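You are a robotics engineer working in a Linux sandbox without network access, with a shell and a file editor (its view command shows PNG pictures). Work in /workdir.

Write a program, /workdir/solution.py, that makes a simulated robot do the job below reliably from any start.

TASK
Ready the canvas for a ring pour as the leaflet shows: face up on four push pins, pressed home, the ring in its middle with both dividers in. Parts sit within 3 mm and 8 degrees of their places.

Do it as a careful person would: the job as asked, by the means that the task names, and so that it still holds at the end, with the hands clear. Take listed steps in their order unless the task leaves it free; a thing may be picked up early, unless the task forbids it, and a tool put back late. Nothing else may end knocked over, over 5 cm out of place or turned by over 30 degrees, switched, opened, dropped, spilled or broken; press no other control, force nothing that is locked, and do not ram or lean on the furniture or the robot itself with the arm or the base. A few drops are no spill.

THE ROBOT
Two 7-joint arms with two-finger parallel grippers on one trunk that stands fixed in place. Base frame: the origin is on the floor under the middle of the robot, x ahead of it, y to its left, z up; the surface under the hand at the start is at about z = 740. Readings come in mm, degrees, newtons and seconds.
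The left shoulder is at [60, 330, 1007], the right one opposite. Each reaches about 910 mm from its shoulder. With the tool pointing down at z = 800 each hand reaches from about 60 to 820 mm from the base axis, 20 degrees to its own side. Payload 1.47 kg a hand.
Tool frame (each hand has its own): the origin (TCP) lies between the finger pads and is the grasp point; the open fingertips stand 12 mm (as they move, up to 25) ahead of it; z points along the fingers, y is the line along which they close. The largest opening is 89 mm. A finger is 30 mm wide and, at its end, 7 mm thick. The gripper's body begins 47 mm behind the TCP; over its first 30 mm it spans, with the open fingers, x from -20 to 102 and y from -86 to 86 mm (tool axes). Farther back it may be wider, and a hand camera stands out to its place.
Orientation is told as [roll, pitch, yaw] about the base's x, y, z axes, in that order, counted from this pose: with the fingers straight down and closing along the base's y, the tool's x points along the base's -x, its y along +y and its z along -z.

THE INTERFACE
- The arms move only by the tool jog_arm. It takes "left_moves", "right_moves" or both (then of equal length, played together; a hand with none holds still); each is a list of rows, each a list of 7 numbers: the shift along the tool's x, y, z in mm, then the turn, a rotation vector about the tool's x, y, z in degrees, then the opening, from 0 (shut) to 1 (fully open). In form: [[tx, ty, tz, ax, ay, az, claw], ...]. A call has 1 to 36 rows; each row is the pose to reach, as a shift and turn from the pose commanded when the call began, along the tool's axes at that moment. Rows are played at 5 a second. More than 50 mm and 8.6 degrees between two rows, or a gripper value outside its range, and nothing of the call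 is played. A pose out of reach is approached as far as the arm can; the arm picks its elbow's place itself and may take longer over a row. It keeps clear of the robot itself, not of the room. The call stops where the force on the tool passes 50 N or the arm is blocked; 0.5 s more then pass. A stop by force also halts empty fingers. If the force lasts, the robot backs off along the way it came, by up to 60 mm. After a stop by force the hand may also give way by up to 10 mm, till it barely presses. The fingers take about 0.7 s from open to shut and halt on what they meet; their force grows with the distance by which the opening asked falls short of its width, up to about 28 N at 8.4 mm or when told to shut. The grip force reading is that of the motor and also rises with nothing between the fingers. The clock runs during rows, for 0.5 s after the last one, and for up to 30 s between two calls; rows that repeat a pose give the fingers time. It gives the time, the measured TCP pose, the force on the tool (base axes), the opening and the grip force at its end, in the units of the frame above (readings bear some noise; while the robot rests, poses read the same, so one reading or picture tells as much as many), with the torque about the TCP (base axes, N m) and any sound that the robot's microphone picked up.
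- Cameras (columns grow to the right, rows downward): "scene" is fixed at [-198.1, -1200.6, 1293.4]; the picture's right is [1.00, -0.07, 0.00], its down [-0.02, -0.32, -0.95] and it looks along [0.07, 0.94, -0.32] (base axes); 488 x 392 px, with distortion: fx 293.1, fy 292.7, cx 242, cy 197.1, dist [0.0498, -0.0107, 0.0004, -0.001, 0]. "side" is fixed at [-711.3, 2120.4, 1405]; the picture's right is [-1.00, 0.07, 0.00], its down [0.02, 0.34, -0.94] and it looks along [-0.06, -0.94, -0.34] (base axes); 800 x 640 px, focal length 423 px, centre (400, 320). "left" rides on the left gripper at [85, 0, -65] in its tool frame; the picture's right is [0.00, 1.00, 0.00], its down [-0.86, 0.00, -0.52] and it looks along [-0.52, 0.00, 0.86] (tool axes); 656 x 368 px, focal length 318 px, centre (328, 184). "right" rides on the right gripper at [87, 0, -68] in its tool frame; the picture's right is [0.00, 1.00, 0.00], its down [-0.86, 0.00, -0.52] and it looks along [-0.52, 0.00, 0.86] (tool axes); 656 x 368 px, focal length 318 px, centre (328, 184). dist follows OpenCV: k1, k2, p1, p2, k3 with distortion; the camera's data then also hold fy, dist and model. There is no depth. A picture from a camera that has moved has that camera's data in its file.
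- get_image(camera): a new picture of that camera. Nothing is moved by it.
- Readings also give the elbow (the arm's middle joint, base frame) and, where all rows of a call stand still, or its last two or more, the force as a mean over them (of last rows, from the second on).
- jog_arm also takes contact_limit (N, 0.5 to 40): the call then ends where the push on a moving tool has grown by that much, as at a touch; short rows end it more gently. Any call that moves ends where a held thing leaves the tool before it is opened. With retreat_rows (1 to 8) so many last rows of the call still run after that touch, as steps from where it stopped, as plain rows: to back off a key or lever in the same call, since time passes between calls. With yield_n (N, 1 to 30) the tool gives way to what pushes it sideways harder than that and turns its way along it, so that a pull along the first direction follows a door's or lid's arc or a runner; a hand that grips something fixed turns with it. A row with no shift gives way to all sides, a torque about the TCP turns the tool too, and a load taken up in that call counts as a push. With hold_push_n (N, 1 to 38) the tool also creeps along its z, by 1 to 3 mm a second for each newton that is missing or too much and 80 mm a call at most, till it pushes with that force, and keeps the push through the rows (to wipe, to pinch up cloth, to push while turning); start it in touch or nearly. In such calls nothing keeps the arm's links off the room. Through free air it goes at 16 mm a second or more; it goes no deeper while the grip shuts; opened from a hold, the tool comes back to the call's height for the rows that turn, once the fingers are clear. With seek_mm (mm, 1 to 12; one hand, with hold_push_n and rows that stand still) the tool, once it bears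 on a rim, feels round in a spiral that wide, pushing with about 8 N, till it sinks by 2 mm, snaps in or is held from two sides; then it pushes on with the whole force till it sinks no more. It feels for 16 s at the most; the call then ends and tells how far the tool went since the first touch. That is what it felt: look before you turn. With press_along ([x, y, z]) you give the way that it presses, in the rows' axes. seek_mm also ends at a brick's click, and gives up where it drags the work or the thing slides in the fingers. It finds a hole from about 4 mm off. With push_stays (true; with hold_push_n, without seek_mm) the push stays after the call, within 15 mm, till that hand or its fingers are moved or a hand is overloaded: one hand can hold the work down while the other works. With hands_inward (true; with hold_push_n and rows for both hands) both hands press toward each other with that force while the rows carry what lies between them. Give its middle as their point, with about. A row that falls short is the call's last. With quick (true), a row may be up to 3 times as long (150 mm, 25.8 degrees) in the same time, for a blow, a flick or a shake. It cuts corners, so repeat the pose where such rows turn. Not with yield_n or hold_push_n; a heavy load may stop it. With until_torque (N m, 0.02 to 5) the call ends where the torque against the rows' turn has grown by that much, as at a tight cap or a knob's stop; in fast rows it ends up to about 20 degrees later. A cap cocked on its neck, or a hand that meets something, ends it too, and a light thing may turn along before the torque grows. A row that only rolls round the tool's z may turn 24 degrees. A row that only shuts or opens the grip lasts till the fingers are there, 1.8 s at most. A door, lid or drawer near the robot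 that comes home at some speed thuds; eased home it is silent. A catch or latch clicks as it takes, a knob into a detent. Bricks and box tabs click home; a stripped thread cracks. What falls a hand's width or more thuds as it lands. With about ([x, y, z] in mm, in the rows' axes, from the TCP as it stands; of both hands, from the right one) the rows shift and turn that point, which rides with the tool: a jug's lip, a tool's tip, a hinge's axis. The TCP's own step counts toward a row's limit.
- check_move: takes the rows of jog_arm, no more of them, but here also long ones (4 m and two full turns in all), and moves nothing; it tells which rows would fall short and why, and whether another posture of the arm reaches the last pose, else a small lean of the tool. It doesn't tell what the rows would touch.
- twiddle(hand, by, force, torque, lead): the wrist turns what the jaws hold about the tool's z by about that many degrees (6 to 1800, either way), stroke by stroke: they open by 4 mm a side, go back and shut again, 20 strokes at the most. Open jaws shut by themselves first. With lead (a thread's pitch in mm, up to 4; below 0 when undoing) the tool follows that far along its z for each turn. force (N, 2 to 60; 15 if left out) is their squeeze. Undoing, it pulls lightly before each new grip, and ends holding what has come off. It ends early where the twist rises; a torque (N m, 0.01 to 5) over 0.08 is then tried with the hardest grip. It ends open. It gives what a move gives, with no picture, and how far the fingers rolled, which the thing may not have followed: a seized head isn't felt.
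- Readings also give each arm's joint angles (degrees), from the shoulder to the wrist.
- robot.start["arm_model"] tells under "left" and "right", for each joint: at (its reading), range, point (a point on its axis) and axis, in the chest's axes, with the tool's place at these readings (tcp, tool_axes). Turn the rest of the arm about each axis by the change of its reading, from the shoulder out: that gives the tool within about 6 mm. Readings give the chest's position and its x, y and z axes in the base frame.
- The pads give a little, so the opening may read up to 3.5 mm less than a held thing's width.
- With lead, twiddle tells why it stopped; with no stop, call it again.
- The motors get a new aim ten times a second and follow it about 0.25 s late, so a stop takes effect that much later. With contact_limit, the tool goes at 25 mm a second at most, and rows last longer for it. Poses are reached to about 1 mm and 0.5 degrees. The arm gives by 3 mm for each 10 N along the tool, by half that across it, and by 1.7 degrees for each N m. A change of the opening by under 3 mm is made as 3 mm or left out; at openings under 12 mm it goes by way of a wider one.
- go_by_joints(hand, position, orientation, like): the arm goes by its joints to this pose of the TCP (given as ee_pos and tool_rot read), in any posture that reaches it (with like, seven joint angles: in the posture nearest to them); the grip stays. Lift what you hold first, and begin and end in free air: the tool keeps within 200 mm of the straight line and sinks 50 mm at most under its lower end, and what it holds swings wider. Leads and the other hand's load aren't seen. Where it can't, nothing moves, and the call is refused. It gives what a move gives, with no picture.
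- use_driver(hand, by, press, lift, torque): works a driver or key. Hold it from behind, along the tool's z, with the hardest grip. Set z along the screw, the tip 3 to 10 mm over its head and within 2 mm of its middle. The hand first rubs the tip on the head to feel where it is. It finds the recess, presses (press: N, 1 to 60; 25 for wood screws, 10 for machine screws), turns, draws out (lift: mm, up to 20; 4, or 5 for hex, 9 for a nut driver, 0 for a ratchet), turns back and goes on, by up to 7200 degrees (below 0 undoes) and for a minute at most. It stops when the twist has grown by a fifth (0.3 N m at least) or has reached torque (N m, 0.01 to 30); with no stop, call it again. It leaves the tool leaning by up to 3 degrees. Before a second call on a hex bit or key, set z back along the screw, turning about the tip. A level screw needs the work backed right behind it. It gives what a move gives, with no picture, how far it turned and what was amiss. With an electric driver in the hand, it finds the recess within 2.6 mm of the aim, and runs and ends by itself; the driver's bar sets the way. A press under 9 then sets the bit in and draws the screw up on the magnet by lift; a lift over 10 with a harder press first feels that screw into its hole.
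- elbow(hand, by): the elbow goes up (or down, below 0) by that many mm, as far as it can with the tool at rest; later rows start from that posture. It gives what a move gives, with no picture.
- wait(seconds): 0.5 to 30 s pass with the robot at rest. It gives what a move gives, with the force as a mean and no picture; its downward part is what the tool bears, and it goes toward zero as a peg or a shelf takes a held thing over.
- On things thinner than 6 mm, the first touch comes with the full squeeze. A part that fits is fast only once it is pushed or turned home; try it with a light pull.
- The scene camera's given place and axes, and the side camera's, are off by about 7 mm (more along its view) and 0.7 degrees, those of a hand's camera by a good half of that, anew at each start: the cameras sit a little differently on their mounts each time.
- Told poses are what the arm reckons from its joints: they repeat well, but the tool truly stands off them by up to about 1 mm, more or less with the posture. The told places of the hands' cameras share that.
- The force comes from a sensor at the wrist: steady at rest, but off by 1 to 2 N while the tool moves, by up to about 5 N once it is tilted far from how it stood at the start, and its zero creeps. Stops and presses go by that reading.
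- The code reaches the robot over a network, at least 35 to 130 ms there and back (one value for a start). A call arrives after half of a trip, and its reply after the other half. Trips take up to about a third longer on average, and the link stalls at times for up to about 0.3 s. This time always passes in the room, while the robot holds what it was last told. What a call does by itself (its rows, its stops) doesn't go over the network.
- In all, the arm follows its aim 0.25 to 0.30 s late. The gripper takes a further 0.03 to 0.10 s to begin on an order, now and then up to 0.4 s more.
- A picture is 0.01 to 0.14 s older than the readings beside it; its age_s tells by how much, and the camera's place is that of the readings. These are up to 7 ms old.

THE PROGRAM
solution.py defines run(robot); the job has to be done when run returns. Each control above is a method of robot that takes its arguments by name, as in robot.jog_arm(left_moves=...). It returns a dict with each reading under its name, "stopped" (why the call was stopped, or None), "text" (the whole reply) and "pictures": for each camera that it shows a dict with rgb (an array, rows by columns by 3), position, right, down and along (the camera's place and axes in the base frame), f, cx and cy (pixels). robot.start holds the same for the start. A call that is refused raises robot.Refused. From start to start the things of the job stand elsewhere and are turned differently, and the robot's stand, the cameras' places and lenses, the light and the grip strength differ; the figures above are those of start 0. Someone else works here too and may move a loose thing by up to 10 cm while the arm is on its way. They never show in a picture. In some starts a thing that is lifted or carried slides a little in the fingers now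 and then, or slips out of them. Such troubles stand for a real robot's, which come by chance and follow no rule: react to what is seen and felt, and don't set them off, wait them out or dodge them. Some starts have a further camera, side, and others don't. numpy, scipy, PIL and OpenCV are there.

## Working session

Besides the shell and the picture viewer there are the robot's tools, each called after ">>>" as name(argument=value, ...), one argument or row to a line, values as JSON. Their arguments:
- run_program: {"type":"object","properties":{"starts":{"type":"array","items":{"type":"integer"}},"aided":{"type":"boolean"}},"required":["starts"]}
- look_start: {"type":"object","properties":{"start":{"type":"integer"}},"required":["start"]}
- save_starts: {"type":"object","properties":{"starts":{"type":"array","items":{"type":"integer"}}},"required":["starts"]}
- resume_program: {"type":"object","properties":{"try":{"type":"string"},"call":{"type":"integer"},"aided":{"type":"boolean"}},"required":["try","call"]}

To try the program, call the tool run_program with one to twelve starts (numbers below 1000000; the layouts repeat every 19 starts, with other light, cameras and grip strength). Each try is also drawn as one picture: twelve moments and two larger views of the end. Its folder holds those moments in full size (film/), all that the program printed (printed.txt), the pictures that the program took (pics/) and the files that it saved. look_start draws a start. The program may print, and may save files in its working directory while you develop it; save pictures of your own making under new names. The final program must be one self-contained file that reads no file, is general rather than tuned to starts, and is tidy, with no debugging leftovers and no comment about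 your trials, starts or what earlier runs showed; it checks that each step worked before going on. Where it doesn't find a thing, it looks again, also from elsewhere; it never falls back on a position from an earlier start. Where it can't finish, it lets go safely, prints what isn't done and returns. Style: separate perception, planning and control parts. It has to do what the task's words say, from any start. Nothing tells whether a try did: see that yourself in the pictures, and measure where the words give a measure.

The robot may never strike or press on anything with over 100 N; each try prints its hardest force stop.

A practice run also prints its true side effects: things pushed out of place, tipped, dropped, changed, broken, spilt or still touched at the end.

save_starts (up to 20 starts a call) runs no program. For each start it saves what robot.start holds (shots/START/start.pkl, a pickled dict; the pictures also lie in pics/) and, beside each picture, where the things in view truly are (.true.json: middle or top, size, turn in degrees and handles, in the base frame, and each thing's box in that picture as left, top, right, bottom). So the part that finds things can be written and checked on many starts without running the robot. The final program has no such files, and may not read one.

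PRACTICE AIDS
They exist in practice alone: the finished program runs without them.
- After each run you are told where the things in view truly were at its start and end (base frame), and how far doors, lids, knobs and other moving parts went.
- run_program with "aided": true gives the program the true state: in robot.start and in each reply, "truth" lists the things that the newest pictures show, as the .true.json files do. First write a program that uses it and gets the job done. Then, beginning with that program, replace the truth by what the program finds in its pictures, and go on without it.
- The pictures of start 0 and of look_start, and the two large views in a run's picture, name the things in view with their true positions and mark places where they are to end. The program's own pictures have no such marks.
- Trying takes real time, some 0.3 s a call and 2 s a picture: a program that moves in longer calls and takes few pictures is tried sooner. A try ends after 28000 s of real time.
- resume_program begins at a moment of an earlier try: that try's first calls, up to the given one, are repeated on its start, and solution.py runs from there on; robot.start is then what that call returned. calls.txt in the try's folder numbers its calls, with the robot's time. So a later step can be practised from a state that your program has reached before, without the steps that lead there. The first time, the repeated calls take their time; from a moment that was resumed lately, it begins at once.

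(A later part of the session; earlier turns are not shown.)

```bash
cd /workdir && wc -l src/*.py && cat src/h_job.py
```

```text
    29 src/a_const.py
    17 src/a_head.py
    75 src/b_geom.py
   281 src/c_vision.py
   490 src/d_parts.py
    97 src/e_kin.py
   323 src/f_plan.py
   259 src/g_arm.py
   906 src/h_job.py
    12 src/i_run.py
    65 src/z_trace.py
  2554 total
# ======================================================================================
# Control: both arms, and looking with them
# ======================================================================================

class Cell:
    """The two arms and what they know of the scene."""

    def __init__(self, robot):
        self.left, self.right = self.arms = Arm(robot, "left"), Arm(robot, "right")
        self.left.other, self.right.other = self.right, self.left
        self.scene = None

    def park(self, arm, centre=None):
        """Takes an arm out of the other one's way."""
        centre = self.scene.board.centre if centre is None else centre
        if arm.side * (arm.position[1] - centre[1]) < 400 or arm.position[2] < 1000:
            arm.rise(950)
            arm.unwind(np.array([380.0, centre[1] + arm.side * 430, 1060.0]), tool_axes(180, 10))

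    def overview(self, arm, centre, aside):
        """A picture from straight above a place to the arm's own side of centre."""
        arm.rise(950)
        arm.opening = FULL_OPENING
        arm.unwind(*camera_pose([max(centre[0] + 20, 440), centre[1] + arm.side * aside, BOARD_Z], 430, tool_axes(180, 31)))
        return arm.view()

    def overviews(self, arm, asides=(170, 290, 50, -120)):
        """Pictures of the board from above, from one place after another."""
        self.park(arm.other)
        for aside in asides:
            yield self.overview(arm, self.scene.board.centre, aside)

    def close_views(self, arm, target, distance, pitch, count=2):
        self.park(arm.other)
        arm.rise(950 if self.scene.face_up else TRAVEL_Z)
        arm.opening = FULL_OPENING
        return [arm.look(*pose) for pose in plan_views(arm.kinematics, self.scene, target, distance, pitch, count)]

    def nearer_arm(self, place):
        return self.left if place[1] > 0 else self.right

    def left_if_in_reach(self, place):
        return self.left if gap(place, self.left.kinematics.points[0]) < 670 else self.right

    def track_frame(self, views):
        """Brings the place of the face-down canvas up to date. Tells whether the views show it."""
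        old = self.scene.canvas
        square, share = fit_square(views, old, frame_edges, (10, 4, 3))
        if share < 0.3:
            score, rough = spot_frame(views[0])
            if score > 0.65:
                square, share = fit_square(views, rough.turned_like(old), frame_edges, (10, 4, 3))
        log("frame", square.centre, square.yaw, share)
        if share > 0.15:
            self.scene.canvas = square
        return share > 0.15

    def find_canvas(self):
        """Finds the canvas, whichever way up it lies. Tells whether it lies flat."""
        scene, guesses = self.scene, []
        for view in self.overviews(self.right, (0, 120, -100)):
            for face_up, spot, edges in ((False, spot_frame, frame_edges), (True, spot_face, face_edges)):
                score, rough = spot(view)
                square, share = fit_square([view], rough, edges, (8, 4, 3))
                log("canvas", face_up, score, square.centre, square.yaw, share)
                if score > 0.65 and share > 0.7:
                    scene.canvas, scene.face_up = square.turned_like(scene.canvas if scene.fitted else scene.home), face_up
                    return True
                guesses.append((score - 0.15 * face_up, rough, face_up))
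        score, rough, face_up = max(guesses, key=lambda guess: guess[0])
        if score < 0.5:
            raise Miss("the canvas wasn't found")
        scene.canvas, scene.face_up = rough, face_up
        return False

    def track_ring(self, views, names=()):
        """Brings the ring's place and turn up to date, and gives those of the named dividers that are in it."""
        old = self.scene.ring
        ring = old.triangulate(views, 8, firm=(2, *Ring.UPRIGHT))
        log("ring", ring.centre, round(ring.support, 2), ring.groove_yaw(views))
        if ring.support < 0.4:
            raise Miss("the ring is no longer where it was seen")
        ring.centre[2] = self.scene.floor(ring.centre) + RING_HEIGHT
        plates = list(filter(None, (spot_fitted(views, name, ring, self.scene.canvas) for name in names)))
        if plates:
            yaw = bearing(plates[-1].axes[:, 0])
        else:
            yaw = bearing(old.axes[:, 0]) if self.scene.fitted and not names else ring.groove_yaw(views)
        self.scene.ring = ring = ring.placed(ring.centre, turn(EZ, yaw))
        ring.shut = bool(names) and not plates and ring.grooves_look_shut(views)
        return [plate.name for plate in plates]

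    def inspect(self):
        """Measures the face-up canvas and the ring on it, and sees which dividers are in."""
        scene, arm = self.scene, self.right
        self.park(self.left)
        arm.rise(950)
        arm.opening = FULL_OPENING
        views = [arm.look(*camera_pose(scene.canvas.point(0, 0, 20), distance, tool_axes(yaw, pitch)))
                 for distance, yaw, pitch in ((250, 180, 31), (230, 130 + scene.canvas.yaw, 0))]
        canvas, share = fit_square(views, scene.canvas, face_edges, (8, 4, 3))
        log("face", canvas.centre, canvas.yaw, share)
        if share < 0.5:
            raise Miss("the canvas is no longer where it was seen")
        scene.canvas = canvas
        scene.fitted, scene.checked = self.track_ring(views, DIVIDER_TURNS), True

    def confirm(self, arm, part, name, tolerance):
        """A last look at a part from just above it, before the fingers go down."""
        score, seen = part.match(arm.view(), 12)
        log("last look", score, seen.centre - part.centre)
        if score < 0.45 or np.linalg.norm(seen.centre - part.centre) > tolerance:
            raise Miss(f"{name} has been moved")

    def measure_held(self, arm, views):
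        """Measures anew how a part sits in the fingers, in which it may have slid or turned."""
        part = arm.held
        best = part.triangulate(views, 8)
        for angle in (-12, 12, -25, 25, -40, 40):
            if best.support > 0.6:
                break
            spin = turn(arm.axes[:, 1], angle)
            turned = part.placed(part.middle + spin @ (part.centre - part.middle), spin @ part.axes)
            best = max(best, turned.triangulate(views, 14), key=lambda fit: fit.support)
        old = arm.load
        if best.support < 0.35:
            log("held? ", best.support)
            raise Miss(f"what the {arm.name} hand holds wasn't seen")
        arm.take(best)
        log("held", arm.name, arm.load.centre, arm.load.axes[:, 2], "change", arm.load.centre - old.centre, rotvec(arm.load.axes @ old.axes.T), round(best.support, 2))

    def carry(self, arm, position, axes, radius):
        """Takes the hand's load to above a pose, low over the things, so that it wouldn't fall far."""
        begin = arm.aim
        route, underside = low_route(self.scene, arm.held.middle, position + axes @ arm.load.middle, radius)
        height = max(position[2], underside - min((arm.load.surface() @ tool.T)[:, 2].min() for tool in (begin[1], axes)))
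        log("carry", len(route), underside, height - arm.position[2])
        arm.rise(height, speed=50.0)
        for place in route[:-1]:
            arm.move(at_height(place - begin[1] @ arm.load.middle, height), speed=70.0)
        arm.move(at_height(position, height), axes, speed=70.0)

    def free_hand(self, arm):
        """Opens a hand that holds nothing any longer, and draws it back."""
        arm.unload()
        arm.release(min(arm.width + 12, FULL_OPENING) if arm.opening <= max(arm.width - 1, 0) else arm.width)
        if arm.position[2] < 950:
            arm.shift(-45 * arm.axes[:, 2], speed=60.0)

    def withdraw(self):
        """Lowers whatever is still held until it rests, lets go, and takes both hands clear."""
        for arm in self.arms:
            with suppress(Miss):
                if arm.holds:
                    arm.touch(min(TABLE_Z - arm.position[2], 0) * EZ, 3.0, speed=25.0)
                    self.free_hand(arm)
            with suppress(Miss):
                self.park(arm, None if self.scene else np.zeros(3))


# ======================================================================================
# Control: the steps of the job
# ======================================================================================

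class Step:
    """A step of the job, which is tried anew after a miss."""

    ATTEMPTS = 9
    what = ""

    def __init__(self, cell):
        self.cell, self.left, self.right = cell, cell.left, cell.right
        self.fumbles = 0    # how often running the fingers have missed the thing as it lies

    @property
    def scene(self):
        return self.cell.scene

    def attempt(self):
        raise NotImplementedError

    def set_down(self, arm):
        """Puts what a hand holds in a safe place."""
        raise NotImplementedError

    def recover(self):
        """Leaves both hands empty and clear of the things."""
        self.left.rest(1.0)
        if self.scene:
            self.scene.checked = False
        for arm in sorted(self.cell.arms, key=lambda arm: arm.holds):
            if arm.holds:
                self.cell.park(arm.other)
                self.set_down(arm)
            else:
                with suppress(Miss):
                    self.cell.free_hand(arm)

    def perform(self):
        """Gives None once the step is done, else why its last attempt failed."""
        reason = None
        for _ in range(self.ATTEMPTS):
            try:
                if reason:
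                    self.recover()
                return self.attempt()
            except Exception as trouble:    # a refused call, or a fit that fails on an odd picture, is a miss too
                reason = str(trouble) or repr(trouble)
                self.fumbles = self.fumbles + 1 if isinstance(trouble, Fumble) else 0
                missed(self, trouble)  # DEBUG
        with suppress(Exception):
            self.recover()
        return reason


class Survey(Step):
    """Finds the canvas, measures on it how each hand's camera sits, and finds what stands round it."""

    ATTEMPTS = 3
    what = "finding the things"

    def find_canvas(self):
        for aside in (200, 300, 120):
            views = [self.cell.overview(arm, (420, 0), aside) for arm in self.cell.arms]
            score, rough = max((spot_frame(view) for view in views), key=lambda match: match[0])
            if score > 0.65:
                return rough
        raise Miss("the canvas wasn't found")

    def calibrate(self, rough):
        """Makes both arms and their cameras agree on where the canvas is, and gives it."""
        arms, pictures, own = self.cell.arms, [], []
        for arm in arms:
            self.cell.park(arm.other, rough.centre)
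            views = [arm.look(*camera_pose(rough.centre, 280, tool_axes(yaw * arm.side, pitch, roll * arm.side)))
                     for yaw, pitch, roll in ((40, 10, 0), (100, 0, 0), (180, 28, 0), (270, 10, 0), (180, 20, 25))]
            square, share = fit_square(views, rough, frame_edges, (9, 4, 3), [arm.mount], (1, 1, 1, 1))
            log("calibrated", arm.name, square.centre, square.yaw, share, arm.mount.error)
            if share < 0.7:
                raise Miss("the canvas couldn't be measured")
            arm.mount.gains = white_balance(views, square)
            pictures.append(views)
            own.append(square)
        canvas = Square(at_height((own[0].centre + own[1].centre) / 2, rough.centre[2]), (own[0].yaw + own[1].yaw) / 2)
        if gap(own[0].centre, own[1].centre) > 6:
            raise Miss("the canvas has been moved")
        for arm, views in zip(arms, pictures):
            square, share = fit_square(views, canvas, frame_edges, (6, 3), [arm.mount], (1, 1, 1, 0))
            log("calibrated", arm.name, square.centre, square.yaw, share, arm.mount.error)
            arm.correct(square.centre - canvas.centre)
        return canvas

    def attempt(self):
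        cell = self.cell
        for arm in cell.arms:
            arm.rise(1100)
        canvas = self.calibrate(self.find_canvas())
        pickle.dump([(a.offset,a.mount.error,a.mount.gains) for a in cell.arms]+[canvas.centre,canvas.yaw],open('cal.pkl','wb')) # DEBUG
        cell.park(self.right, canvas.centre)
        for aside in (230, 130, 330):
            view = cell.overview(self.left, canvas.centre, aside)
            score, block = spot_block(view)
            if score > 0.8:
                break
        else:
            raise Miss("the board's block wasn't found")
        cell.scene = scene = Scene(canvas, fit_square([view], block, block_edges)[0])
        log("block", score, scene.block.centre, scene.block.yaw)
        for view in cell.overviews(self.right):
            score, ring = spot_ring(view, scene.board, BOARD_HALF)
            if score > 0.3 and ring.support > 0.4:
                scene.ring = ring
            for name in DIVIDER_TURNS:
                patch = divider_patch(view, name, scene.board)
                if name not in scene.dividers and patch.any():
                    plate = standing_divider(view, name, scene.board, patch)
                    log(name, plate.centre, plate.support)
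                    if plate.support > 0.3:
                        scene.dividers[name] = plate
            if scene.ring and len(scene.dividers) == 2:
                break
        scene.stands = [Square(at_height(plate.centre, BOARD_Z + STAND_HEIGHT), bearing(plate.axes[:, 0]))
                        for plate in scene.dividers.values()]


class SetPin(Step):
    """The left hand picks a pin and passes it to the right one, which presses it into a corner."""

    def __init__(self, cell, corner):
        super().__init__(cell)
        self.corner = corner
        self.what = f"the pin at the {'far' if corner[0] > 0 else 'near'} {'left' if corner[1] > 0 else 'right'} corner"

    @property
    def hole(self):
        return self.scene.hole(self.corner)

    def attempt(self):
        if self.corner in self.scene.filled:
            return
        pin = self.find()
        if pin.axis[2] < -0.8 and gap(pin.along(PIN_TIP), self.hole) < 6:
            self.push_home(pin)
        else:
            self.fetch(pin)
            self.hand_over()
            self.watch()
            self.insert()
        self.scene.filled.append(self.corner)
        self.right.release(32.0)
        self.right.shift(45 * EZ, speed=60.0)

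    def find(self):
        """The loose pin that lies by the hole, else the one that lies most freely, measured from close by."""
        scene = self.scene
        for view in self.cell.overviews(self.left):
            self.cell.track_frame([view])
            spots = spot_pins(view, scene)
< truncated lines 331-617 >
...atches += [match for match in (spot_ring(view, *surface) for surface in surfaces) if match[0] > 0.25][:1]
            if matches and matches[-1][1].support > 0.45:
                break
        if not matches:
            raise Miss("the ring wasn't found")
        scene.ring = ring = max(matches, key=lambda match: match[0] + match[1].support)[1]
        if ring.support <= 0.45:
            ring = toppled_ring(self.cell.close_views(self.right, ring.middle, 220, 10, count=3), ring.middle + 4 * EZ)
        if ring.support > 0.33 and not ring.upright:
            scene.ring = ring
        elif scene.canvas.within(scene.ring.centre, CANVAS_HALF):
            self.cell.inspect()
        else:
            self.cell.track_ring(self.cell.close_views(self.right, scene.ring.centre, 190, 25))

    def pick(self, grip=None):
        scene, arm, ring = self.scene, self.right, self.scene.ring
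        grip = grip or best_grip(ring_grips(ring), arm.kinematics, scene.obstacles(but=[ring]))
        if grip is None:
            raise Miss("there is no room to grip the ring")
        position, axes = grip.pose
        arm.travel(position - 62 * axes[:, 2], axes, height=950, opening=FULL_OPENING)
        self.cell.confirm(arm, ring, "the ring", 6.0)
        arm.descend(grip, 36.0 if ring.stands else 48.0)
        arm.close_on(ring, grip.width, "the ring")
        scene.ring = None

    def set_down(self, arm):
        """Carries the ring to the middle; one that is on the canvas already is barely lifted."""
        canvas = self.scene.canvas
        position, axes = easiest(arm, [arm.pose_for(place.centre, place.axes) for place in ring_places(arm.held, canvas)])
        if not canvas.within(arm.held.middle, CANVAS_HALF):
            self.cell.carry(arm, position, axes, RING_RADIUS + 12)
        arm.rise(position[2] + 4, speed=20.0)
        arm.approach(position + 4 * EZ, axes, -EZ, (1.0, 0.0))
        arm.touch(-14 * EZ, 2.0)
        arm.settle(at_height(position, arm.position[2] + 0.8), axes)
        log("ring set", arm.held.centre - canvas.centre, arm.force)
        self.scene.ring = arm.held
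        arm.release(arm.width + 13)
        arm.shift(-55 * axes[:, 2], speed=60.0)

    def tip(self):
        """Turns the ring a quarter over on the canvas, always the same way round."""
        scene, arm, middle = self.scene, self.right, self.scene.ring.middle
        standing = Ring.standing(middle, scene.canvas.centre[2], TIPPING_WAY)
        scene.ring = standing if scene.ring.stands else Ring.lying(middle, TIPPING_WAY)
        first, *rest = tipping_poses(middle)
        self.pick(Grip(first, 2 * RING_RADIUS + 16, 2 * RING_RADIUS))
        arm.follow(rest)
        arm.touch(-32 * EZ, 2.0)
        arm.release(arm.width + 13)
        arm.shift(-60 * arm.axes[:, 2], speed=60.0)

    def stand_up(self):
        """Brings a ring that lies, leans or stands upside down onto the canvas, and tips it until it is upright."""
        for _ in range(6):
            ring = self.scene.ring
            if ring.upright:
                return
            ready = ring.axes[2, 2] > 0.99 or abs(ring.axes[:, 2] @ heading(TIPPING_WAY)) > 0.97
            if ready and gap(ring.middle, self.scene.canvas.centre) < 30:
                self.tip()
            else:
                self.pick()
                self.set_down(self.right)
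            self.find()
        raise Miss("the ring doesn't stand upright")

    def centre(self, tolerance):
        """Sets the ring anew until it is no further than tolerance from its place."""
        if not self.scene.checked:
            self.find()
        for allowed in (tolerance, tolerance, 2.0, 2.3):
            self.stand_up()
            if self.scene.ring_is_centred(allowed):
                return
            self.pick()
            self.set_down(self.right)
            self.cell.inspect()
        if not self.scene.ring_is_centred(2.6):
            raise Miss("the ring didn't come to stand in the middle")

    def attempt(self):
        self.centre(1.3)


class SetDivider(Step):
    """Takes a divider from its stand, or from where it has fallen, and lowers it into the ring's grooves."""

    ATTEMPTS = 12

    def __init__(self, cell, name):
        super().__init__(cell)
        self.name, self.what = name, f"putting the {name} divider in"
        self.stood = None    # the divider as it was in its stand

    def patches(self, views):
        return [divider_patch(view, self.name, self.scene.board) for view in views]

    def find(self):
        """Measures the divider, wherever it is."""
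        scene, arm = self.scene, self.right
        for view in self.cell.overviews(arm, (110, 330, 0, -120)):
            patch = divider_patch(view, self.name, scene.board)
            if patch.any():
                break
        else:
            raise Miss(f"the {self.name} divider wasn't found")
        plate = standing_divider(view, self.name, scene.board, patch)
        if any(gap(plate.centre, stand.centre) < 20 for stand in scene.stands):
            views = [arm.look(*camera_pose(plate.centre, 210, tool_axes(yaw, 0))) for yaw in (130, 230)]
            plate = plate.triangulate(views, 10)
            log("plate", plate.centre, plate.axes[:, 0], plate.axes[:, 2], plate.support, plate.agreement(views, self.patches(views)))
            if plate.support > 0.6 and plate.axes[2, 2] < -0.99 and abs(plate.centre[2] - BOARD_Z - DIVIDER_HEIGHT) < 4:
                self.stood = scene.dividers[self.name] = plate
                return plate
        return self.study(patch_place(view, patch, scene.floor(patch_place(view, patch, BOARD_Z + 30)) + 15))

    def study(self, spot):
        """Measures the divider that lies or leans at about that place."""
        views = self.cell.close_views(self.cell.nearer_arm(spot), spot, 220, 5, count=3)
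        seen = [(view, patch) for view, patch in zip(views, self.patches(views)) if patch.any()]
        if len(seen) < 2:
            raise Miss(f"the {self.name} divider is no longer where it was seen")
        views, patches = zip(*seen)
        middle = meeting_point([view.position for view in views], [patch_place(*pair, spot[2]) for pair in seen], spot)
        self.scene.dividers[self.name] = plate = stray_divider(views, patches, self.name, middle)
        log("stray", plate.bare, plate.middle, plate.face, plate.axes[:, 2], plate.support)
        return plate

    def pick(self, plate, grip):
        """The right hand takes the divider by its faces, and brings it up to the ring."""
        arm, (position, axes) = self.right, grip.pose
        self.cell.park(self.left)
        arm.travel(position - 35 * axes[:, 2], axes, height=930, opening=grip.opening)
        arm.descend(grip, 18.0)
        arm.close_on(Divider(self.name, plate.centre, arm.axes), grip.width, f"the {self.name} divider")
        del self.scene.dividers[self.name]
        arm.shift(-20 * axes[:, 2], speed=25.0)
        position, axes = self.over_ring(10, "teal")
        if gap(position, arm.position) > 80:
            self.cell.carry(arm, position + 68 * level(arm.position - position), axes, DIVIDER_HALF + 8)

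    def pinch(self, arm, plate, grip):
        """Takes a lying divider by its edges, with the fingers right down on what it lies on."""
        position, axes = grip.pose
        self.cell.park(arm.other)
        arm.travel(position - 30 * axes[:, 2], axes, height=950, opening=grip.opening)
        arm.descend(grip, 12.0)
        arm.touch(-8 * plate.face, 2.0, speed=5.0)
        arm.close_on(plate, grip.width, f"the {self.name} divider's edges", grip.width - 4)
        del self.scene.dividers[self.name]
        arm.shift(10 * EZ, speed=15.0)

    def hand_over(self):
        """The right hand takes the divider that the left one has pinched by the faces at its top."""
        giver, taker = self.left, self.right
        place, axes = self.scene.canvas.point(0, 55, 72), pinching_axes(-UNDER, SLANT)
        self.cell.carry(giver, at_height(place, BOARD_Z), pinching_axes(EZ, EY), 60.0)
        giver.rise(place[2] + 10, speed=50.0)
        giver.move(place - axes @ giver.load.middle, axes, speed=50.0)
        position, axes = min(divider_grips(giver.held), key=lambda grip: grip.cost).pose
        taker.travel(position - 35 * axes[:, 2], axes, height=950, opening=22.0)
        self.cell.measure_held(giver, [giver.view(), taker.view()])
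        plate = giver.held
        if plate.axes[:, 2] @ SLANT < 0.96 or (giver.position - plate.centre) @ SLANT < PAD_HALF + 13:
            raise Miss(f"the {self.name} divider has slid in the fingers")
        grip = min(divider_grips(plate), key=lambda grip: grip.cost)
        taker.descend(grip, 18.0)
        pinched, giver.load = giver.load, None
        try:
            taker.close_on(Divider(self.name, plate.centre, taker.axes), grip.width, f"the {self.name} divider")
        finally:
            giver.load = pinched
        giver.release(2 * DIVIDER_HALF + 16)
        giver.shift(-50 * giver.axes[:, 2], speed=60.0)

    def nudge(self, plate):
        """Slides a divider that can't be gripped downhill, or out into the open, and gives the place."""
        scene, top = self.scene, plate.middle
        if plate.face[2] < 0.97 and plate.support > 0.4:
            way = level(plate.face)
        elif scene.floor(top) == scene.canvas.centre[2] < top[2]:
            way = level(top - scene.ring.centre)
        else:
            way = level(free_places(scene, top, scene.obstacles(but=[plate]), 0.3)[0] - top)
        arm, across = self.cell.nearer_arm(top), np.cross(EZ, way)
        axes = easiest(arm, [(top, frame(-EZ, sign * across)) for sign in (1, -1)])[1]
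        self.cell.park(arm.other)
        arm.drag(top + 10 * way, 30 * way, axes, 0.0, 5.0)
        self.fumbles = 0
        return top + 30 * way

    def fetch(self, plate):
        """Brings the divider into the right hand; one that has fallen is passed to it by the left."""
        for _ in range(4):
            points = np.concatenate([self.scene.obstacles(but=[plate]), self.scene.board.top(BOARD_HALF)])
            sure = plate.upright or (plate.support > 0.4 and self.fumbles < 2)
            grip = sure and best_grip(divider_grips(plate), self.right.kinematics, points)
            if grip:
                return self.pick(plate, grip)
            grip = sure and best_grip(pinching_grips(plate), self.left.kinematics, points)
            if grip:
                self.pinch(self.left, plate, grip)
                return self.hand_over()
            for arm in self.cell.arms:
                grip = sure and best_grip(pinching_grips(plate, (0, 90, 180, 270)), arm.kinematics, points)
                if grip:
                    self.pinch(arm, plate, grip)
                    break
            if plate.upright and gap(plate.centre, self.scene.ring.centre) < RING_RADIUS:
                break
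            plate = self.study(self.set_down(arm) if grip else self.nudge(plate))
        raise Miss(f"there is no room to grip the {self.name} divider")

    def set_down(self, arm):
        """Lays a pinched divider on the canvas, and puts one held by its faces back into its stand. Gives the place."""
        scene = self.scene
        if arm.gripped > DIVIDER_HALF:
            position, axes = divider_laying_pose(arm, self.left, scene)
        else:
            free = free_places(scene, scene.board.point(0, -200), scene.obstacles())[0]
            stood = self.stood or Divider(self.name, free + DIVIDER_HEIGHT * EZ, tool_axes(180))
            position, axes = arm.pose_for(stood.centre, stood.axes)
        self.cell.carry(arm, position + 8 * EZ, axes, 60.0)
        arm.approach(position + (8 if arm.gripped > DIVIDER_HALF else 20) * EZ, axes, -EZ, (4.0, 0.0))
        arm.touch(position - 4 * EZ - arm.position, 3.0)
        place = arm.held.middle
        arm.release(arm.width + 12)
        arm.rise(930)
        return place

    def over_ring(self, height, name=None, aside=0.0):
        """The right hand's pose that has the divider that high over its seat, or over that of the one named."""
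        seat = self.scene.divider_seat(name or self.name)
        return self.right.pose_for(seat.world([aside, 0, -height]), seat.axes)

    def measure(self):
        """Shows the divider's face to the left camera, just above the ring, and measures both."""
        arm, watcher = self.right, self.left
        position, axes = self.over_ring(DIVIDER_HEIGHT + 10, "teal")
        arm.rise(position[2], speed=45.0)
        arm.move(position, axes, speed=60.0)
        watcher.travel(*camera_pose(self.scene.ring.centre + 30 * EZ, 235, tool_axes(-90, -38)), height=950, opening=FULL_OPENING)
        views = [arm.view(), watcher.view()]
        self.cell.measure_held(arm, views)
        self.cell.track_ring(views)

    def lower(self, aside):
        """Lowers the divider into the grooves by feel. Tells whether it came down on the canvas."""
        arm, seat = self.right, self.scene.divider_seat(self.name)
        arm.move(*self.over_ring(DIVIDER_HEIGHT + 10, aside=aside))
        first = (RING_HEIGHT if self.name == "pink" else DIVIDER_HEIGHT) + 2
        arm.approach(*self.over_ring(first, aside=aside), -EZ, (7.0, 3.0, 0.0))
        log("off", (arm.held.world([0, 0, 60]) - seat.centre) @ seat.axes, rotvec(arm.held.axes @ seat.axes.T))
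        for height in (RING_HEIGHT + 2, 36, 24, 12, -3):
            position, axes = arm.steered(*self.over_ring(height, aside=aside))
            if arm.touch(position - arm.aim[0], 3.0, speed=15.0) and arm.touch(position - arm.aim[0], 4.0):
                break
        short = arm.held.centre[2] - seat.centre[2]
        log("short", short)
        return short < 10.0

    def attempt(self):
        scene, arm = self.scene, self.right
        plate = self.find()
        if plate.upright:
            in_ring = scene.canvas.within(plate.centre, CANVAS_HALF)
            if in_ring:
                del scene.dividers[self.name]
            SetRing(self.cell).centre(2.6)
            if self.name in scene.fitted:
                return
            if in_ring:
                plate = self.study(scene.ring.centre)
        self.fetch(plate)
        for aside in (0.0, 0.0, 1.5, -1.5):
            self.measure()
            if self.lower(aside):
                break
            arm.rise(935, speed=30.0)
        else:
            raise Miss(f"the {self.name} divider didn't go into its grooves")
        arm.release(16.0)
        arm.shift(40 * EZ, speed=60.0)
        self.cell.inspect()
        if self.name not in scene.fitted:
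            raise Miss(f"the {self.name} divider wasn't seen in its grooves")


class CheckRing(SetRing):
    """Sets the ring right if the dividers have shifted it, and makes sure that both are in."""

    what = "checking the ring and its dividers"

    def attempt(self):
        self.centre(1.6)
        if len(self.scene.fitted) < 2:
            raise Miss("a divider isn't in its grooves")
```

```bash
cd /workdir && for s in 71 79 80 76 68; do echo == $s; grep -E "ring |face |ring error|ring set" runs/040_start$s/trace.txt | tail -14 | cut -c1-170; done; ls runs/040_start80; cat sm.py
```

```text
== 71
ring set [ 0.06  0.62 47.35] [ 0.1  0.2 -1. ]
face [467.09 -80.6  786.05] 1.248253225209337 0.9166666666666666
ring [466.91 -80.15 831.07] 0.85 1.5
ring error [-0.17  0.46 46.  ] 0.25174677479066077
ring error [-0.17  0.46 46.  ] 0.25174677479066077
ring [466.9  -80.15 831.32] 0.71 1.0
face [467.14 -80.5  786.05] 1.233494465074601 0.9166666666666666
ring [466.44 -78.58 831.11] 0.82 2.0
ring error [-0.65  1.93 46.  ] 0.4855383470111292
ring [466.41 -78.93 831.65] 0.69 1.5
face [467.22 -80.57 786.05] 1.229321833410901 0.9166666666666666
ring [466.54 -79.18 831.77] 0.82 2.5
ring error [-0.65  1.4  46.  ] 1.5331542735717747
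   TRUTH pouring ring [467.0, -79.0, 809.0] -178.0 0 [786.0, 832.0]
== 79
ring set [-0.16 -0.2  46.95] [-0.1  0.7 -0.9]
face [461.24 -30.15 786.05] -0.4570149861873344 0.9444444444444444
ring [460.71 -31.03 831.41] 0.84 -1.0
ring error [-0.53 -0.88 46.  ] -0.5429850138126682
ring error [-0.53 -0.88 46.  ] -0.5429850138126682
ring [460.89 -31.06 831.83] 0.67 -0.5
face [461.37 -30.09 786.05] -0.42504550965469046 0.9444444444444444
ring [462.12 -30.68 831.38] 0.85 -1.0
ring error [ 0.75 -0.58 46.  ] -1.046943046409055
ring [462.19 -30.81 831.71] 0.66 -0.5
face [461.24 -30.19 786.05] -0.47310184645584524 0.9444444444444444
ring [462.32 -30.94 832.2 ] 0.84 -2.5
ring error [ 1.08 -0.74 46.  ] -2.0234562852836717
   TRUTH pouring ring [462.0, -30.0, 809.0] -2.0 0 [786.0, 832.0]
== 80
ring set [-0.13  0.06 47.05] [ 0.3  0.4 -0.6]
face [462.41  72.58 786.05] 0.1723232026607985 0.9166666666666666
ring [463.03  72.5  831.27] 0.85 1.0
ring error [ 0.62 -0.08 46.  ] 0.3276767973392012
ring error [ 0.62 -0.08 46.  ] 0.3276767973392012
ring [462.93  72.18 830.92] 0.68 0.5
face [462.5   72.61 786.05] 0.14932767609310288 0.9027777777777778
ring [463.72  72.8  830.89] 0.87 0.0
ring error [ 1.21  0.18 46.  ] -0.2758929782587103
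ring [463.39  72.73 831.44] 0.66 0.0
face [462.54  72.62 786.05] 0.16321756526248699 0.9027777777777778
ring [463.84  73.02 831.15] 0.86 7.0
ring error [ 1.3   0.39 46.  ] -0.8426870667889688
   TRUTH pouring ring [464.0, 73.0, 809.0] 179.0 0 [786.0, 832.0]
== 76
ring set [-0.05  0.3  46.8 ] [-0.5  0.1 -0.5]
face [418.86 -18.77 786.05] 0.3327134377519967 0.9444444444444444
ring [419.25 -19.45 831.65] 0.86 0.5
ring error [ 0.38 -0.68 46.  ] 0.16728656224800176
ring error [ 0.38 -0.68 46.  ] 0.16728656224800176
ring [419.51 -19.31 832.34] 0.71 1.0
face [419.03 -18.9  786.05] 0.3241750331114529 0.9444444444444444
ring [420.48 -19.7  831.95] 0.82 0.5
ring error [ 1.44 -0.81 46.  ] 0.4413317806525612
ring [420.31 -19.66 832.05] 0.7 0.5
face [418.96 -18.95 786.05] 0.3353199961407445 0.9444444444444444
ring [420.22 -19.79 831.89] 0.84 0.0
ring error [ 1.26 -0.85 46.  ] 0.2663584849756404
   TRUTH pouring ring [420.0, -19.0, 810.0] 90.0 0 [787.0, 833.0]
== 68
ring set [-0.42  0.06 46.8 ] [ 0.2 -0.2 -0.3]
face [ 465.85 -172.11  786.05] 2.2317418488360965 0.9305555555555556
ring [ 465.83 -172.79  831.72] 0.79 3.0
ring error [-0.04 -0.68 46.  ] 0.7682581511639057
ring error [-0.04 -0.68 46.  ] 0.7682581511639057
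ring [ 465.73 -172.64  832.32] 0.73 2.5
face [ 465.65 -172.03  786.05] 2.218840734604095 0.9305555555555556
ring [ 466.86 -172.23  831.7 ] 0.74 4.0
ring error [ 1.19 -0.24 46.  ] 1.2533261363942927
ring [ 466.91 -172.5   832.35] 0.71 4.0
face [ 465.79 -172.11  786.05] 2.2348641732898424 0.9166666666666666
ring [ 466.85 -172.11  831.94] 0.73 3.0
ring error [ 1.06 -0.04 46.  ] 1.3282741237761684
   TRUTH pouring ring [466.0, -172.0, 810.0] 2.0 0 [787.0, 833.0]
cal.pkl
calls.txt
ck_1.pkl
ck_10.pkl
ck_2.pkl
ck_3.pkl
ck_4.pkl
ck_5.pkl
ck_6.pkl
ck_7.pkl
ck_8.pkl
ck_9.pkl
film
film.png
pics
printed.txt
solution.py
trace.txt
import sys,glob,re,numpy as np
def tr(l):
    m=re.match(r'\s+TRUTH (.*?) \[(.*?)\] (\S+) (\S+) \[(.*?)\]',l);return m[1],np.array(eval(m[2])),float(m[3]),float(m[4])
KEY={'Pin':'push pin','Body':'primed canvas','Ring':'pouring ring','pink':'pink divider','teal':'teal divider'}
for d in sorted(glob.glob(f'/workdir/runs/{sys.argv[1]}*'),key=lambda d:int(d.split('start')[-1])):
    L=open(d+'/trace.txt').read().split('\n');out=[];t=0;kind=None;home=None
    for i,l in enumerate(L):
        if l.startswith('  ['): t=float(l[3:l.index(']')])
        if l.startswith('CHAOS'): kind=l.split()[1]
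        if l.startswith('MISS'):
            s=f"{t:.0f} "
            if kind:
                s+='*'+kind
                if kind!='Pin':
                    T={a[0]:a for a in [tr(x) for x in L[i+1:i+16] if 'TRUTH' in x][::-1]};c=T.get('primed canvas');k=T.get(KEY[kind])
                    if k and c: s+=f" {(k[1]-(c[1]*[1,1,0] if kind!='Body' else 0)).astype(int).tolist()} y{k[2]:.0f} t{k[3]:.0f}".replace(', ',',')
            else: s+=l[5:].replace('the ','').replace('what ','')
            out.append(s);kind=None
        if l.startswith('NOT DONE'): out.append(l)
    res='no end'
    if 'END' in L:
        T={a[0]:a for a in map(tr,[x for x in L[L.index('END'):] if 'TRUTH' in x])}
        try:
            c,r,p,q=(T[KEY[k]] for k in ('Body','Ring','pink','teal'))
            w=lambda a:(a+45)%90-45
            res=f"ring {np.linalg.norm((r[1]-c[1])[:2]):.1f} {w(r[2]-c[2]):.0f} z {c[1][2]:.0f} {r[1][2]:.0f} {p[1][2]:.0f} {q[1][2]:.0f} tilt {c[3]:.0f} {r[3]:.0f} yaw {(p[2]-c[2])%180:.0f} {(q[2]-c[2])%180:.0f}"
        except KeyError as e: res='missing '+str(e)
    print(d.split('/')[-1],f'{t:.0f}s',res,'\n    '+' | '.join(out) if out else '')
```

```bash
cd /workdir && sed -n 328,620p src/h_job.py
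```

```text
            return min([fixed.query(spot[:2])[0], 40] + [gap(spot, other) - 12 for other in spots if other is not spot])

        return self.study(max(spots, key=lambda spot: (gap(spot, self.hole) < 35, room(spot))))

    def study(self, spot):
        """Measures the pin at a place, and with it its neighbours and the block."""
        scene = self.scene
        views = self.cell.close_views(self.cell.left_if_in_reach(spot), spot, 190, 15)
        if scene.canvas.within(spot, CANVAS_HALF + 20):
            self.cell.track_frame(views)
        near = sorted((place for place in spot_pins(views[0], scene) if gap(place, spot) < 75), key=lambda p: gap(p, spot))
        scene.loose = [measure_loose_pin(views, place, scene.floor(place)) for place in near]
        for pin in scene.loose: log("pin", pin.centre, pin.axis, round(pin.support, 2))
        if not near or scene.loose[0].support < 0.3:
            raise Miss("a pin is no longer where it was seen")
        block, share = fit_square(views, scene.block, block_edges, (5, 3))
        log("block", block.centre, block.yaw, share)
        if share > 0.4:
            scene.block = block
        return scene.loose[0]

    def pick(self, arm, pin, grip):
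        """Takes a pin, after a last look from just above it."""
        position, axes = grip.pose
        self.cell.park(arm.other)
        arm.travel(position + 40 * EZ, axes, opening=45.0)
        self.cell.confirm(arm, pin, "a pin", 4.0)
        arm.descend(grip, 22.0)
        arm.grip(0.0)
        if not arm.grips(grip.width) and not arm.grips(2 * PIN_PROFILE[0, 1]):
            raise Fumble("the fingers missed a pin")
        arm.take(pin.placed(pin.centre - axes[:, 1] * ((pin.middle - arm.position) @ axes[:, 1]) * (grip.width < 25)))
        self.scene.loose.remove(pin)

    def set_down(self, arm):
        """Lays the held pin in a free spot, and gives the place."""
        (position, axes), place = laying_pose(arm, self.left, self.scene)
        if max(arm.axes[2, 2], axes[2, 2]) < -0.99:
            self.cell.carry(arm, position + 10 * EZ, axes, 45.0)
            arm.move(position + 10 * EZ, axes, speed=60.0)
        else:
            arm.travel(position + 10 * EZ, axes)
        arm.touch(-14 * EZ, 3.0)
        arm.shift(0.5 * EZ)
        arm.release(arm.width + 14)
        arm.rise()
        return place

    def nudge(self, arm, pin):
        """Rolls a pin that can't be measured or gripped a little way out into the open, and gives the place."""
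        scene, top = self.scene, pin.middle + PIN_RADIUS * EZ
        inside = scene.canvas.within(top, WELL_HALF)
        way = level((scene.canvas.centre if inside else free_places(scene, top, scene.obstacles(but=[pin]), 0.3)[0]) - top)
        axes = easiest(arm, [(top, frame(-EZ, sign * way)) for sign in (1, -1)])[1]
        self.cell.park(arm.other)
        arm.drag(top + 5 * way, 35 * way, axes, 0.0, 3.0)
        self.fumbles = 0
        return pin.middle + 15 * way

    def fetch(self, pin):
        """Brings a pin into the left hand, head free; one in a tight spot or out of reach is first laid elsewhere."""
        for _ in range(4):
            points, sure = self.scene.obstacles(but=[pin]), pin.support > 0.55 and self.fumbles < 2
            arm = self.cell.left_if_in_reach(pin.middle)
            grip = sure and arm is self.left and best_grip(passing_grips(pin), arm.kinematics, points)
            if grip:
                log("passing grip", grip.opening, grip.cost)
                return self.pick(arm, pin, grip)
            grip = sure and best_grip(shifting_grips(pin), arm.kinematics, points, least=0.3)
            if grip:
                log("shifting grip", grip.opening, grip.width, grip.cost, (grip.pose[0] - pin.centre) @ pin.axes)
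                self.pick(arm, pin, grip)
            pin = self.study(self.set_down(arm) if grip else self.nudge(arm, pin))
        raise Miss("there is no room to grip a pin")

    def hand_over(self):
        """The right hand takes the pin by its head, low over the hollow of the frame."""
        giver, taker, canvas = self.left, self.right, self.scene.canvas
        giver.take(Pin(giver.held.centre, frame(giver.held.axis, giver.axes[:, 2])))
        self.cell.carry(giver, *giver.pose_for(canvas.centre, frame(EY, -EZ)), 45.0)
        giver.shift((canvas.centre[2] + 40 - giver.held.centre[2]) * EZ, speed=60.0)
        giver.move(*giver.pose_for(canvas.point(0, 0, 58), frame(SLANT, UNDER)), speed=60.0)
        ahead = finger_reach(2 * PIN_RADIUS)
        taker.travel(giver.held.along(PIN_HEAD - ahead - 25), frame(SLANT, UNDER), height=930, opening=32.0)
        self.cell.measure_held(giver, [giver.view(), taker.view()])
        pin = giver.held
        pads = np.concatenate(box_corners(giver.pose, gripper_boxes(giver.width)[[0, 4]]))
        depth = min(13.0, ((pads - pin.along(PIN_HEAD)) @ pin.axis).min() - 1.5)
        position, axes = pin.along(PIN_HEAD - ahead + depth), frame(pin.axis, UNDER)
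        log("depth", depth, clearance((position, axes), 32.0, self.scene.obstacles()))
        if depth < 5.0 or pin.axis @ SLANT < 0.8 or clearance((position, axes), 32.0, self.scene.obstacles()) < 6:
            raise Miss("the pin has slid in the fingers")
        taker.approach(pin.along(PIN_HEAD - ahead - 3), axes, pin.axis, (12.0, 5.0, 0.0))
        taker.touch(position - taker.position, 4.0, speed=15.0)
        taker.grip(0.0)
        if not taker.grips(2 * PIN_PROFILE[0, 1]):
            raise Miss("the right hand missed the pin's head")
        taker.take(Pin(pin.centre, axes))
        giver.release(36.0)
        giver.shift(-50 * giver.axes[:, 2], speed=80.0)

    def over_hole(self, height, aside=(0, 0)):
        """The right hand's pose that has the pin upright, with its tip that high over the hole."""
        return self.right.pose_for(self.hole + [*aside, height + PIN_TIP], frame(-EZ, -EY))

    def measure(self):
        """Measures the frame and the held pin with both cameras. Gives the gap under the pin's flange."""
        arm, hole = self.right, self.hole
        views = [arm.view(), self.left.view()]
        if not self.cell.track_frame(views) or gap(hole, self.hole) > 15:
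            raise Miss("the canvas has been moved")
        self.cell.measure_held(arm, views)
        arm.take(Pin(arm.held.centre, frame(arm.held.axis, arm.axes[:, 0])))
        return arm.held.along(PIN_SEAT)[2] - hole[2]

    def press(self, pose):
        """Pushes the pin straight down. Tells whether it went home."""
        arm, surface = self.right, self.scene.canvas.centre[2]
        arm.snapped, zero = False, arm.force[2]
        for _ in range(26):
            arm.bear_down(*pose, 1.8)
            push, depth = arm.force[2] - zero, surface - arm.held.along(PIN_TIP)[2]
            if arm.snapped or push > 32 or (push > 9 and depth < 2):
                break
        log("pressed", push, depth, arm.snapped)
        arm.unload()
        return arm.snapped or (depth > 8 and -3.0 < self.measure() < 1.5)

    def watch(self):
        self.left.travel(*camera_pose(self.hole + 25 * EZ, 215, tool_axes(-90, -38)), opening=FULL_OPENING)

    def insert(self):
        """Brings the needle into the hole under both cameras' eyes, and presses the pin home."""
        arm = self.right
        arm.move(*self.over_hole(14), speed=60.0)
        for aside in ((0, 0), (0, 0), (1.5, 0), (-1.5, 0), (0, 1.5), (0, -1.5)):
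            self.measure()
            if arm.load.axis[2] < 0.85:
                raise Miss("the pin has turned in the fingers")
            arm.approach(*self.over_hole(2.5, aside), -EZ, (7.0, 3.0, 0.0))
            log("tip off", arm.held.along(PIN_TIP) - self.hole)
            if self.press(self.over_hole(0, aside)):
                return
            arm.shift(28 * EZ, speed=30.0)
        raise Miss("the pin didn't go home")

    def push_home(self, pin):
        """Takes a pin that stands in the hole by its head, and presses it home there."""
        arm, axes, width = self.right, frame(-EZ, -EY), 2 * PIN_PROFILE[0, 1]
        grip = Grip((pin.along(PIN_HEAD) + (finger_reach(width) - 13) * EZ, axes), 32.0, width)
        self.watch()
        arm.travel(grip.pose[0] + 30 * EZ, axes, height=930, opening=grip.opening)
        arm.descend(grip, 18.0)
        arm.close_on(Pin(pin.centre, axes), width, "a pin's head")
        self.scene.loose.remove(pin)
        if not self.press(self.over_hole(0)):
            self.insert()


class TurnCanvas(Step):
    """The right hand lifts the canvas; the left one takes its edge, turns it over and stands it on its pins."""

    what = "turning the canvas face up"

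    def check_pins(self):
        """Sets anew any pin that isn't seen in its corner."""
        scene, view = self.scene, self.right.view()
        log("seated", [round(Pin.seated(scene.hole(corner)).match(view, 5)[0], 2) for corner in Scene.CORNERS])
        scene.filled = [corner for corner in Scene.CORNERS if Pin.seated(scene.hole(corner)).match(view, 5)[0] > 0.3]
        for corner in Scene.CORNERS:
            if corner not in scene.filled:
                reason = SetPin(self.cell, corner).perform()
                if reason:
                    raise Miss(reason)
                self.straighten()

    def grip(self):
        return best_grip(bar_grips(self.scene.canvas), self.right.kinematics, self.scene.obstacles(but=[self.scene.canvas]))

    def lift(self, place):
        """Lifts the canvas by its right bar, with the left hand waiting above the other edge."""
        scene, arm, grip = self.scene, self.right, self.grip()
        arm.travel(grip.pose[0] + 50 * EZ, grip.pose[1], opening=FULL_OPENING)
        position, axes = edge_grip(Body(*turning_path(place)[0]))
        self.left.opening = 56.0
        self.left.unwind(at_height(position - 50 * axes[:, 2], 1000), axes)
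        seen = scene.canvas
        if not self.cell.track_frame([arm.view()]) or gap(seen.point(0, -HOLE_HALF), scene.canvas.point(0, -HOLE_HALF)) > 4:
            raise Miss("the canvas has been moved")
        arm.descend(grip, 22.0)
        arm.grip(0.0)
        if not arm.grips(grip.width):
            raise Fumble("the fingers missed the frame")
        arm.take(Body(seen.point(0, 0, -CANVAS_HEIGHT / 2), seen.axes))
        arm.shift(LIFTED_HEIGHT * EZ, speed=40.0)
        arm.move(*arm.pose_for(*turning_path(place)[0]), speed=40.0, spin=12.0)

    def hand_over(self):
        giver, taker = self.right, self.left
        position, axes = edge_grip(giver.held)
        taker.move(position - 50 * axes[:, 2], axes)
        if taker.touch(50 * axes[:, 2], 5.0, speed=25.0):
            raise Miss("a finger met the canvas's edge")
        taker.grip(0.0)
        if not taker.grips(CANVAS_HEIGHT):
            raise Miss("the left hand missed the canvas's edge")
        taker.take(giver.held)
        giver.release(44.0)
        giver.shift(-60 * giver.axes[:, 2], speed=60.0)
        self.cell.park(giver)

    def stand(self, place):
        arm, poses = self.left, lowering_poses(place)
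        position, axes, opening = poses[0]
        arm.move(position, axes, speed=15.0)
        arm.release(opening)
        arm.follow(poses[1:])
        arm.shift(14 * place.axes[:, 1], speed=15.0)
        arm.shift(-60 * arm.axes[:, 2], speed=50.0)

    def set_down(self, arm):
        """Turns the canvas back as far as it has been turned, and lowers it onto the board."""
        place = canvas_place(self.scene)
        if arm is self.left:
            path = [arm.pose_for(*pose) for pose in turning_path(place)]
            reached = int(np.argmax([np.trace(axes @ arm.axes.T) for _, axes in path]))
            arm.move(*path[reached], speed=40.0, spin=12.0)
            arm.follow(path[reached::-1])
        arm.move(*arm.pose_for(*turning_pose(place, LIFTED_TILT * (arm is self.left), 0, 20)), speed=40.0, spin=12.0)
        arm.touch(-27 * EZ, 4.0, speed=15.0)
        self.cell.free_hand(arm)

    def straighten(self):
        """Finds the canvas. If it can't be lifted, or stands face up but astray, it is drawn towards its place."""
        scene = self.scene
        for _ in range(4):
            flat = self.cell.find_canvas()
            canvas, place = scene.canvas, canvas_place(scene)
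            astray = gap(canvas.centre, place.centre) + 0.55 * abs(wrap(canvas.yaw - place.yaw, 90))
            if flat and (astray < 40 if scene.face_up else self.fumbles < 2 and self.grip()):
                return
            back, arm = at_height(place.centre - canvas.centre, 0), self.cell.nearer_arm(canvas.centre)
            way = heading(bearing(back) + wrap(canvas.yaw - bearing(back), 90))
            axes = easiest(arm, [(canvas.centre, frame(-EZ, sign * way)) for sign in (1, -1)])[1]
            self.cell.park(arm.other)
            if scene.face_up:
                arm.drag(canvas.centre + HOLE_HALF * way, back, axes, 30.0, 10.0)
            else:
                arm.drag(canvas.centre + (WELL_HALF - PAD_HALF - 10) * way, back + 10 * way, axes, 30.0, 0.0)
            self.fumbles = 0
        raise Miss("the canvas doesn't lie flat in its place")

    def attempt(self):
        self.straighten()
        if not self.scene.face_up:
            self.check_pins()
            place = canvas_place(self.scene)
            self.lift(place)
            self.hand_over()
            self.left.follow([self.left.pose_for(*pose) for pose in turning_path(place)])
            self.stand(place)
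            self.straighten()
        if not self.scene.face_up:
            raise Miss("the canvas lies face down")


class SetRing(Step):
    """Stands the ring in the middle of the canvas, its grooves square to the edges."""

    what = "standing the ring in the canvas's middle"

    def find(self):
        """Finds the canvas and the ring, which may stand on it or beside it."""
        scene, matches = self.scene, []
        self.cell.find_canvas()
        surfaces = (scene.canvas, CANVAS_HALF - 5), (scene.board.moved([30.0, 0, 0, 0]), BOARD_HALF + [15, 80])
        for view in self.cell.overviews(self.right):
            matches += [match for match in (spot_ring(view, *surface) for surface in surfaces) if match[0] > 0.25][:1]
            if matches and matches[-1][1].support > 0.45:
                break
        if not matches:
            raise Miss("the ring wasn't found")
        scene.ring = ring = max(matches, key=lambda match: match[0] + match[1].support)[1]
        if ring.support <= 0.45:
            ring = toppled_ring(self.cell.close_views(self.right, ring.middle, 220, 10, count=3), ring.middle + 4 * EZ)
        if ring.support > 0.33 and not ring.upright:
            scene.ring = ring
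        elif scene.canvas.within(scene.ring.centre, CANVAS_HALF):
            self.cell.inspect()
        else:
            self.cell.track_ring(self.cell.close_views(self.right, scene.ring.centre, 190, 25))

    def pick(self, grip=None):
```

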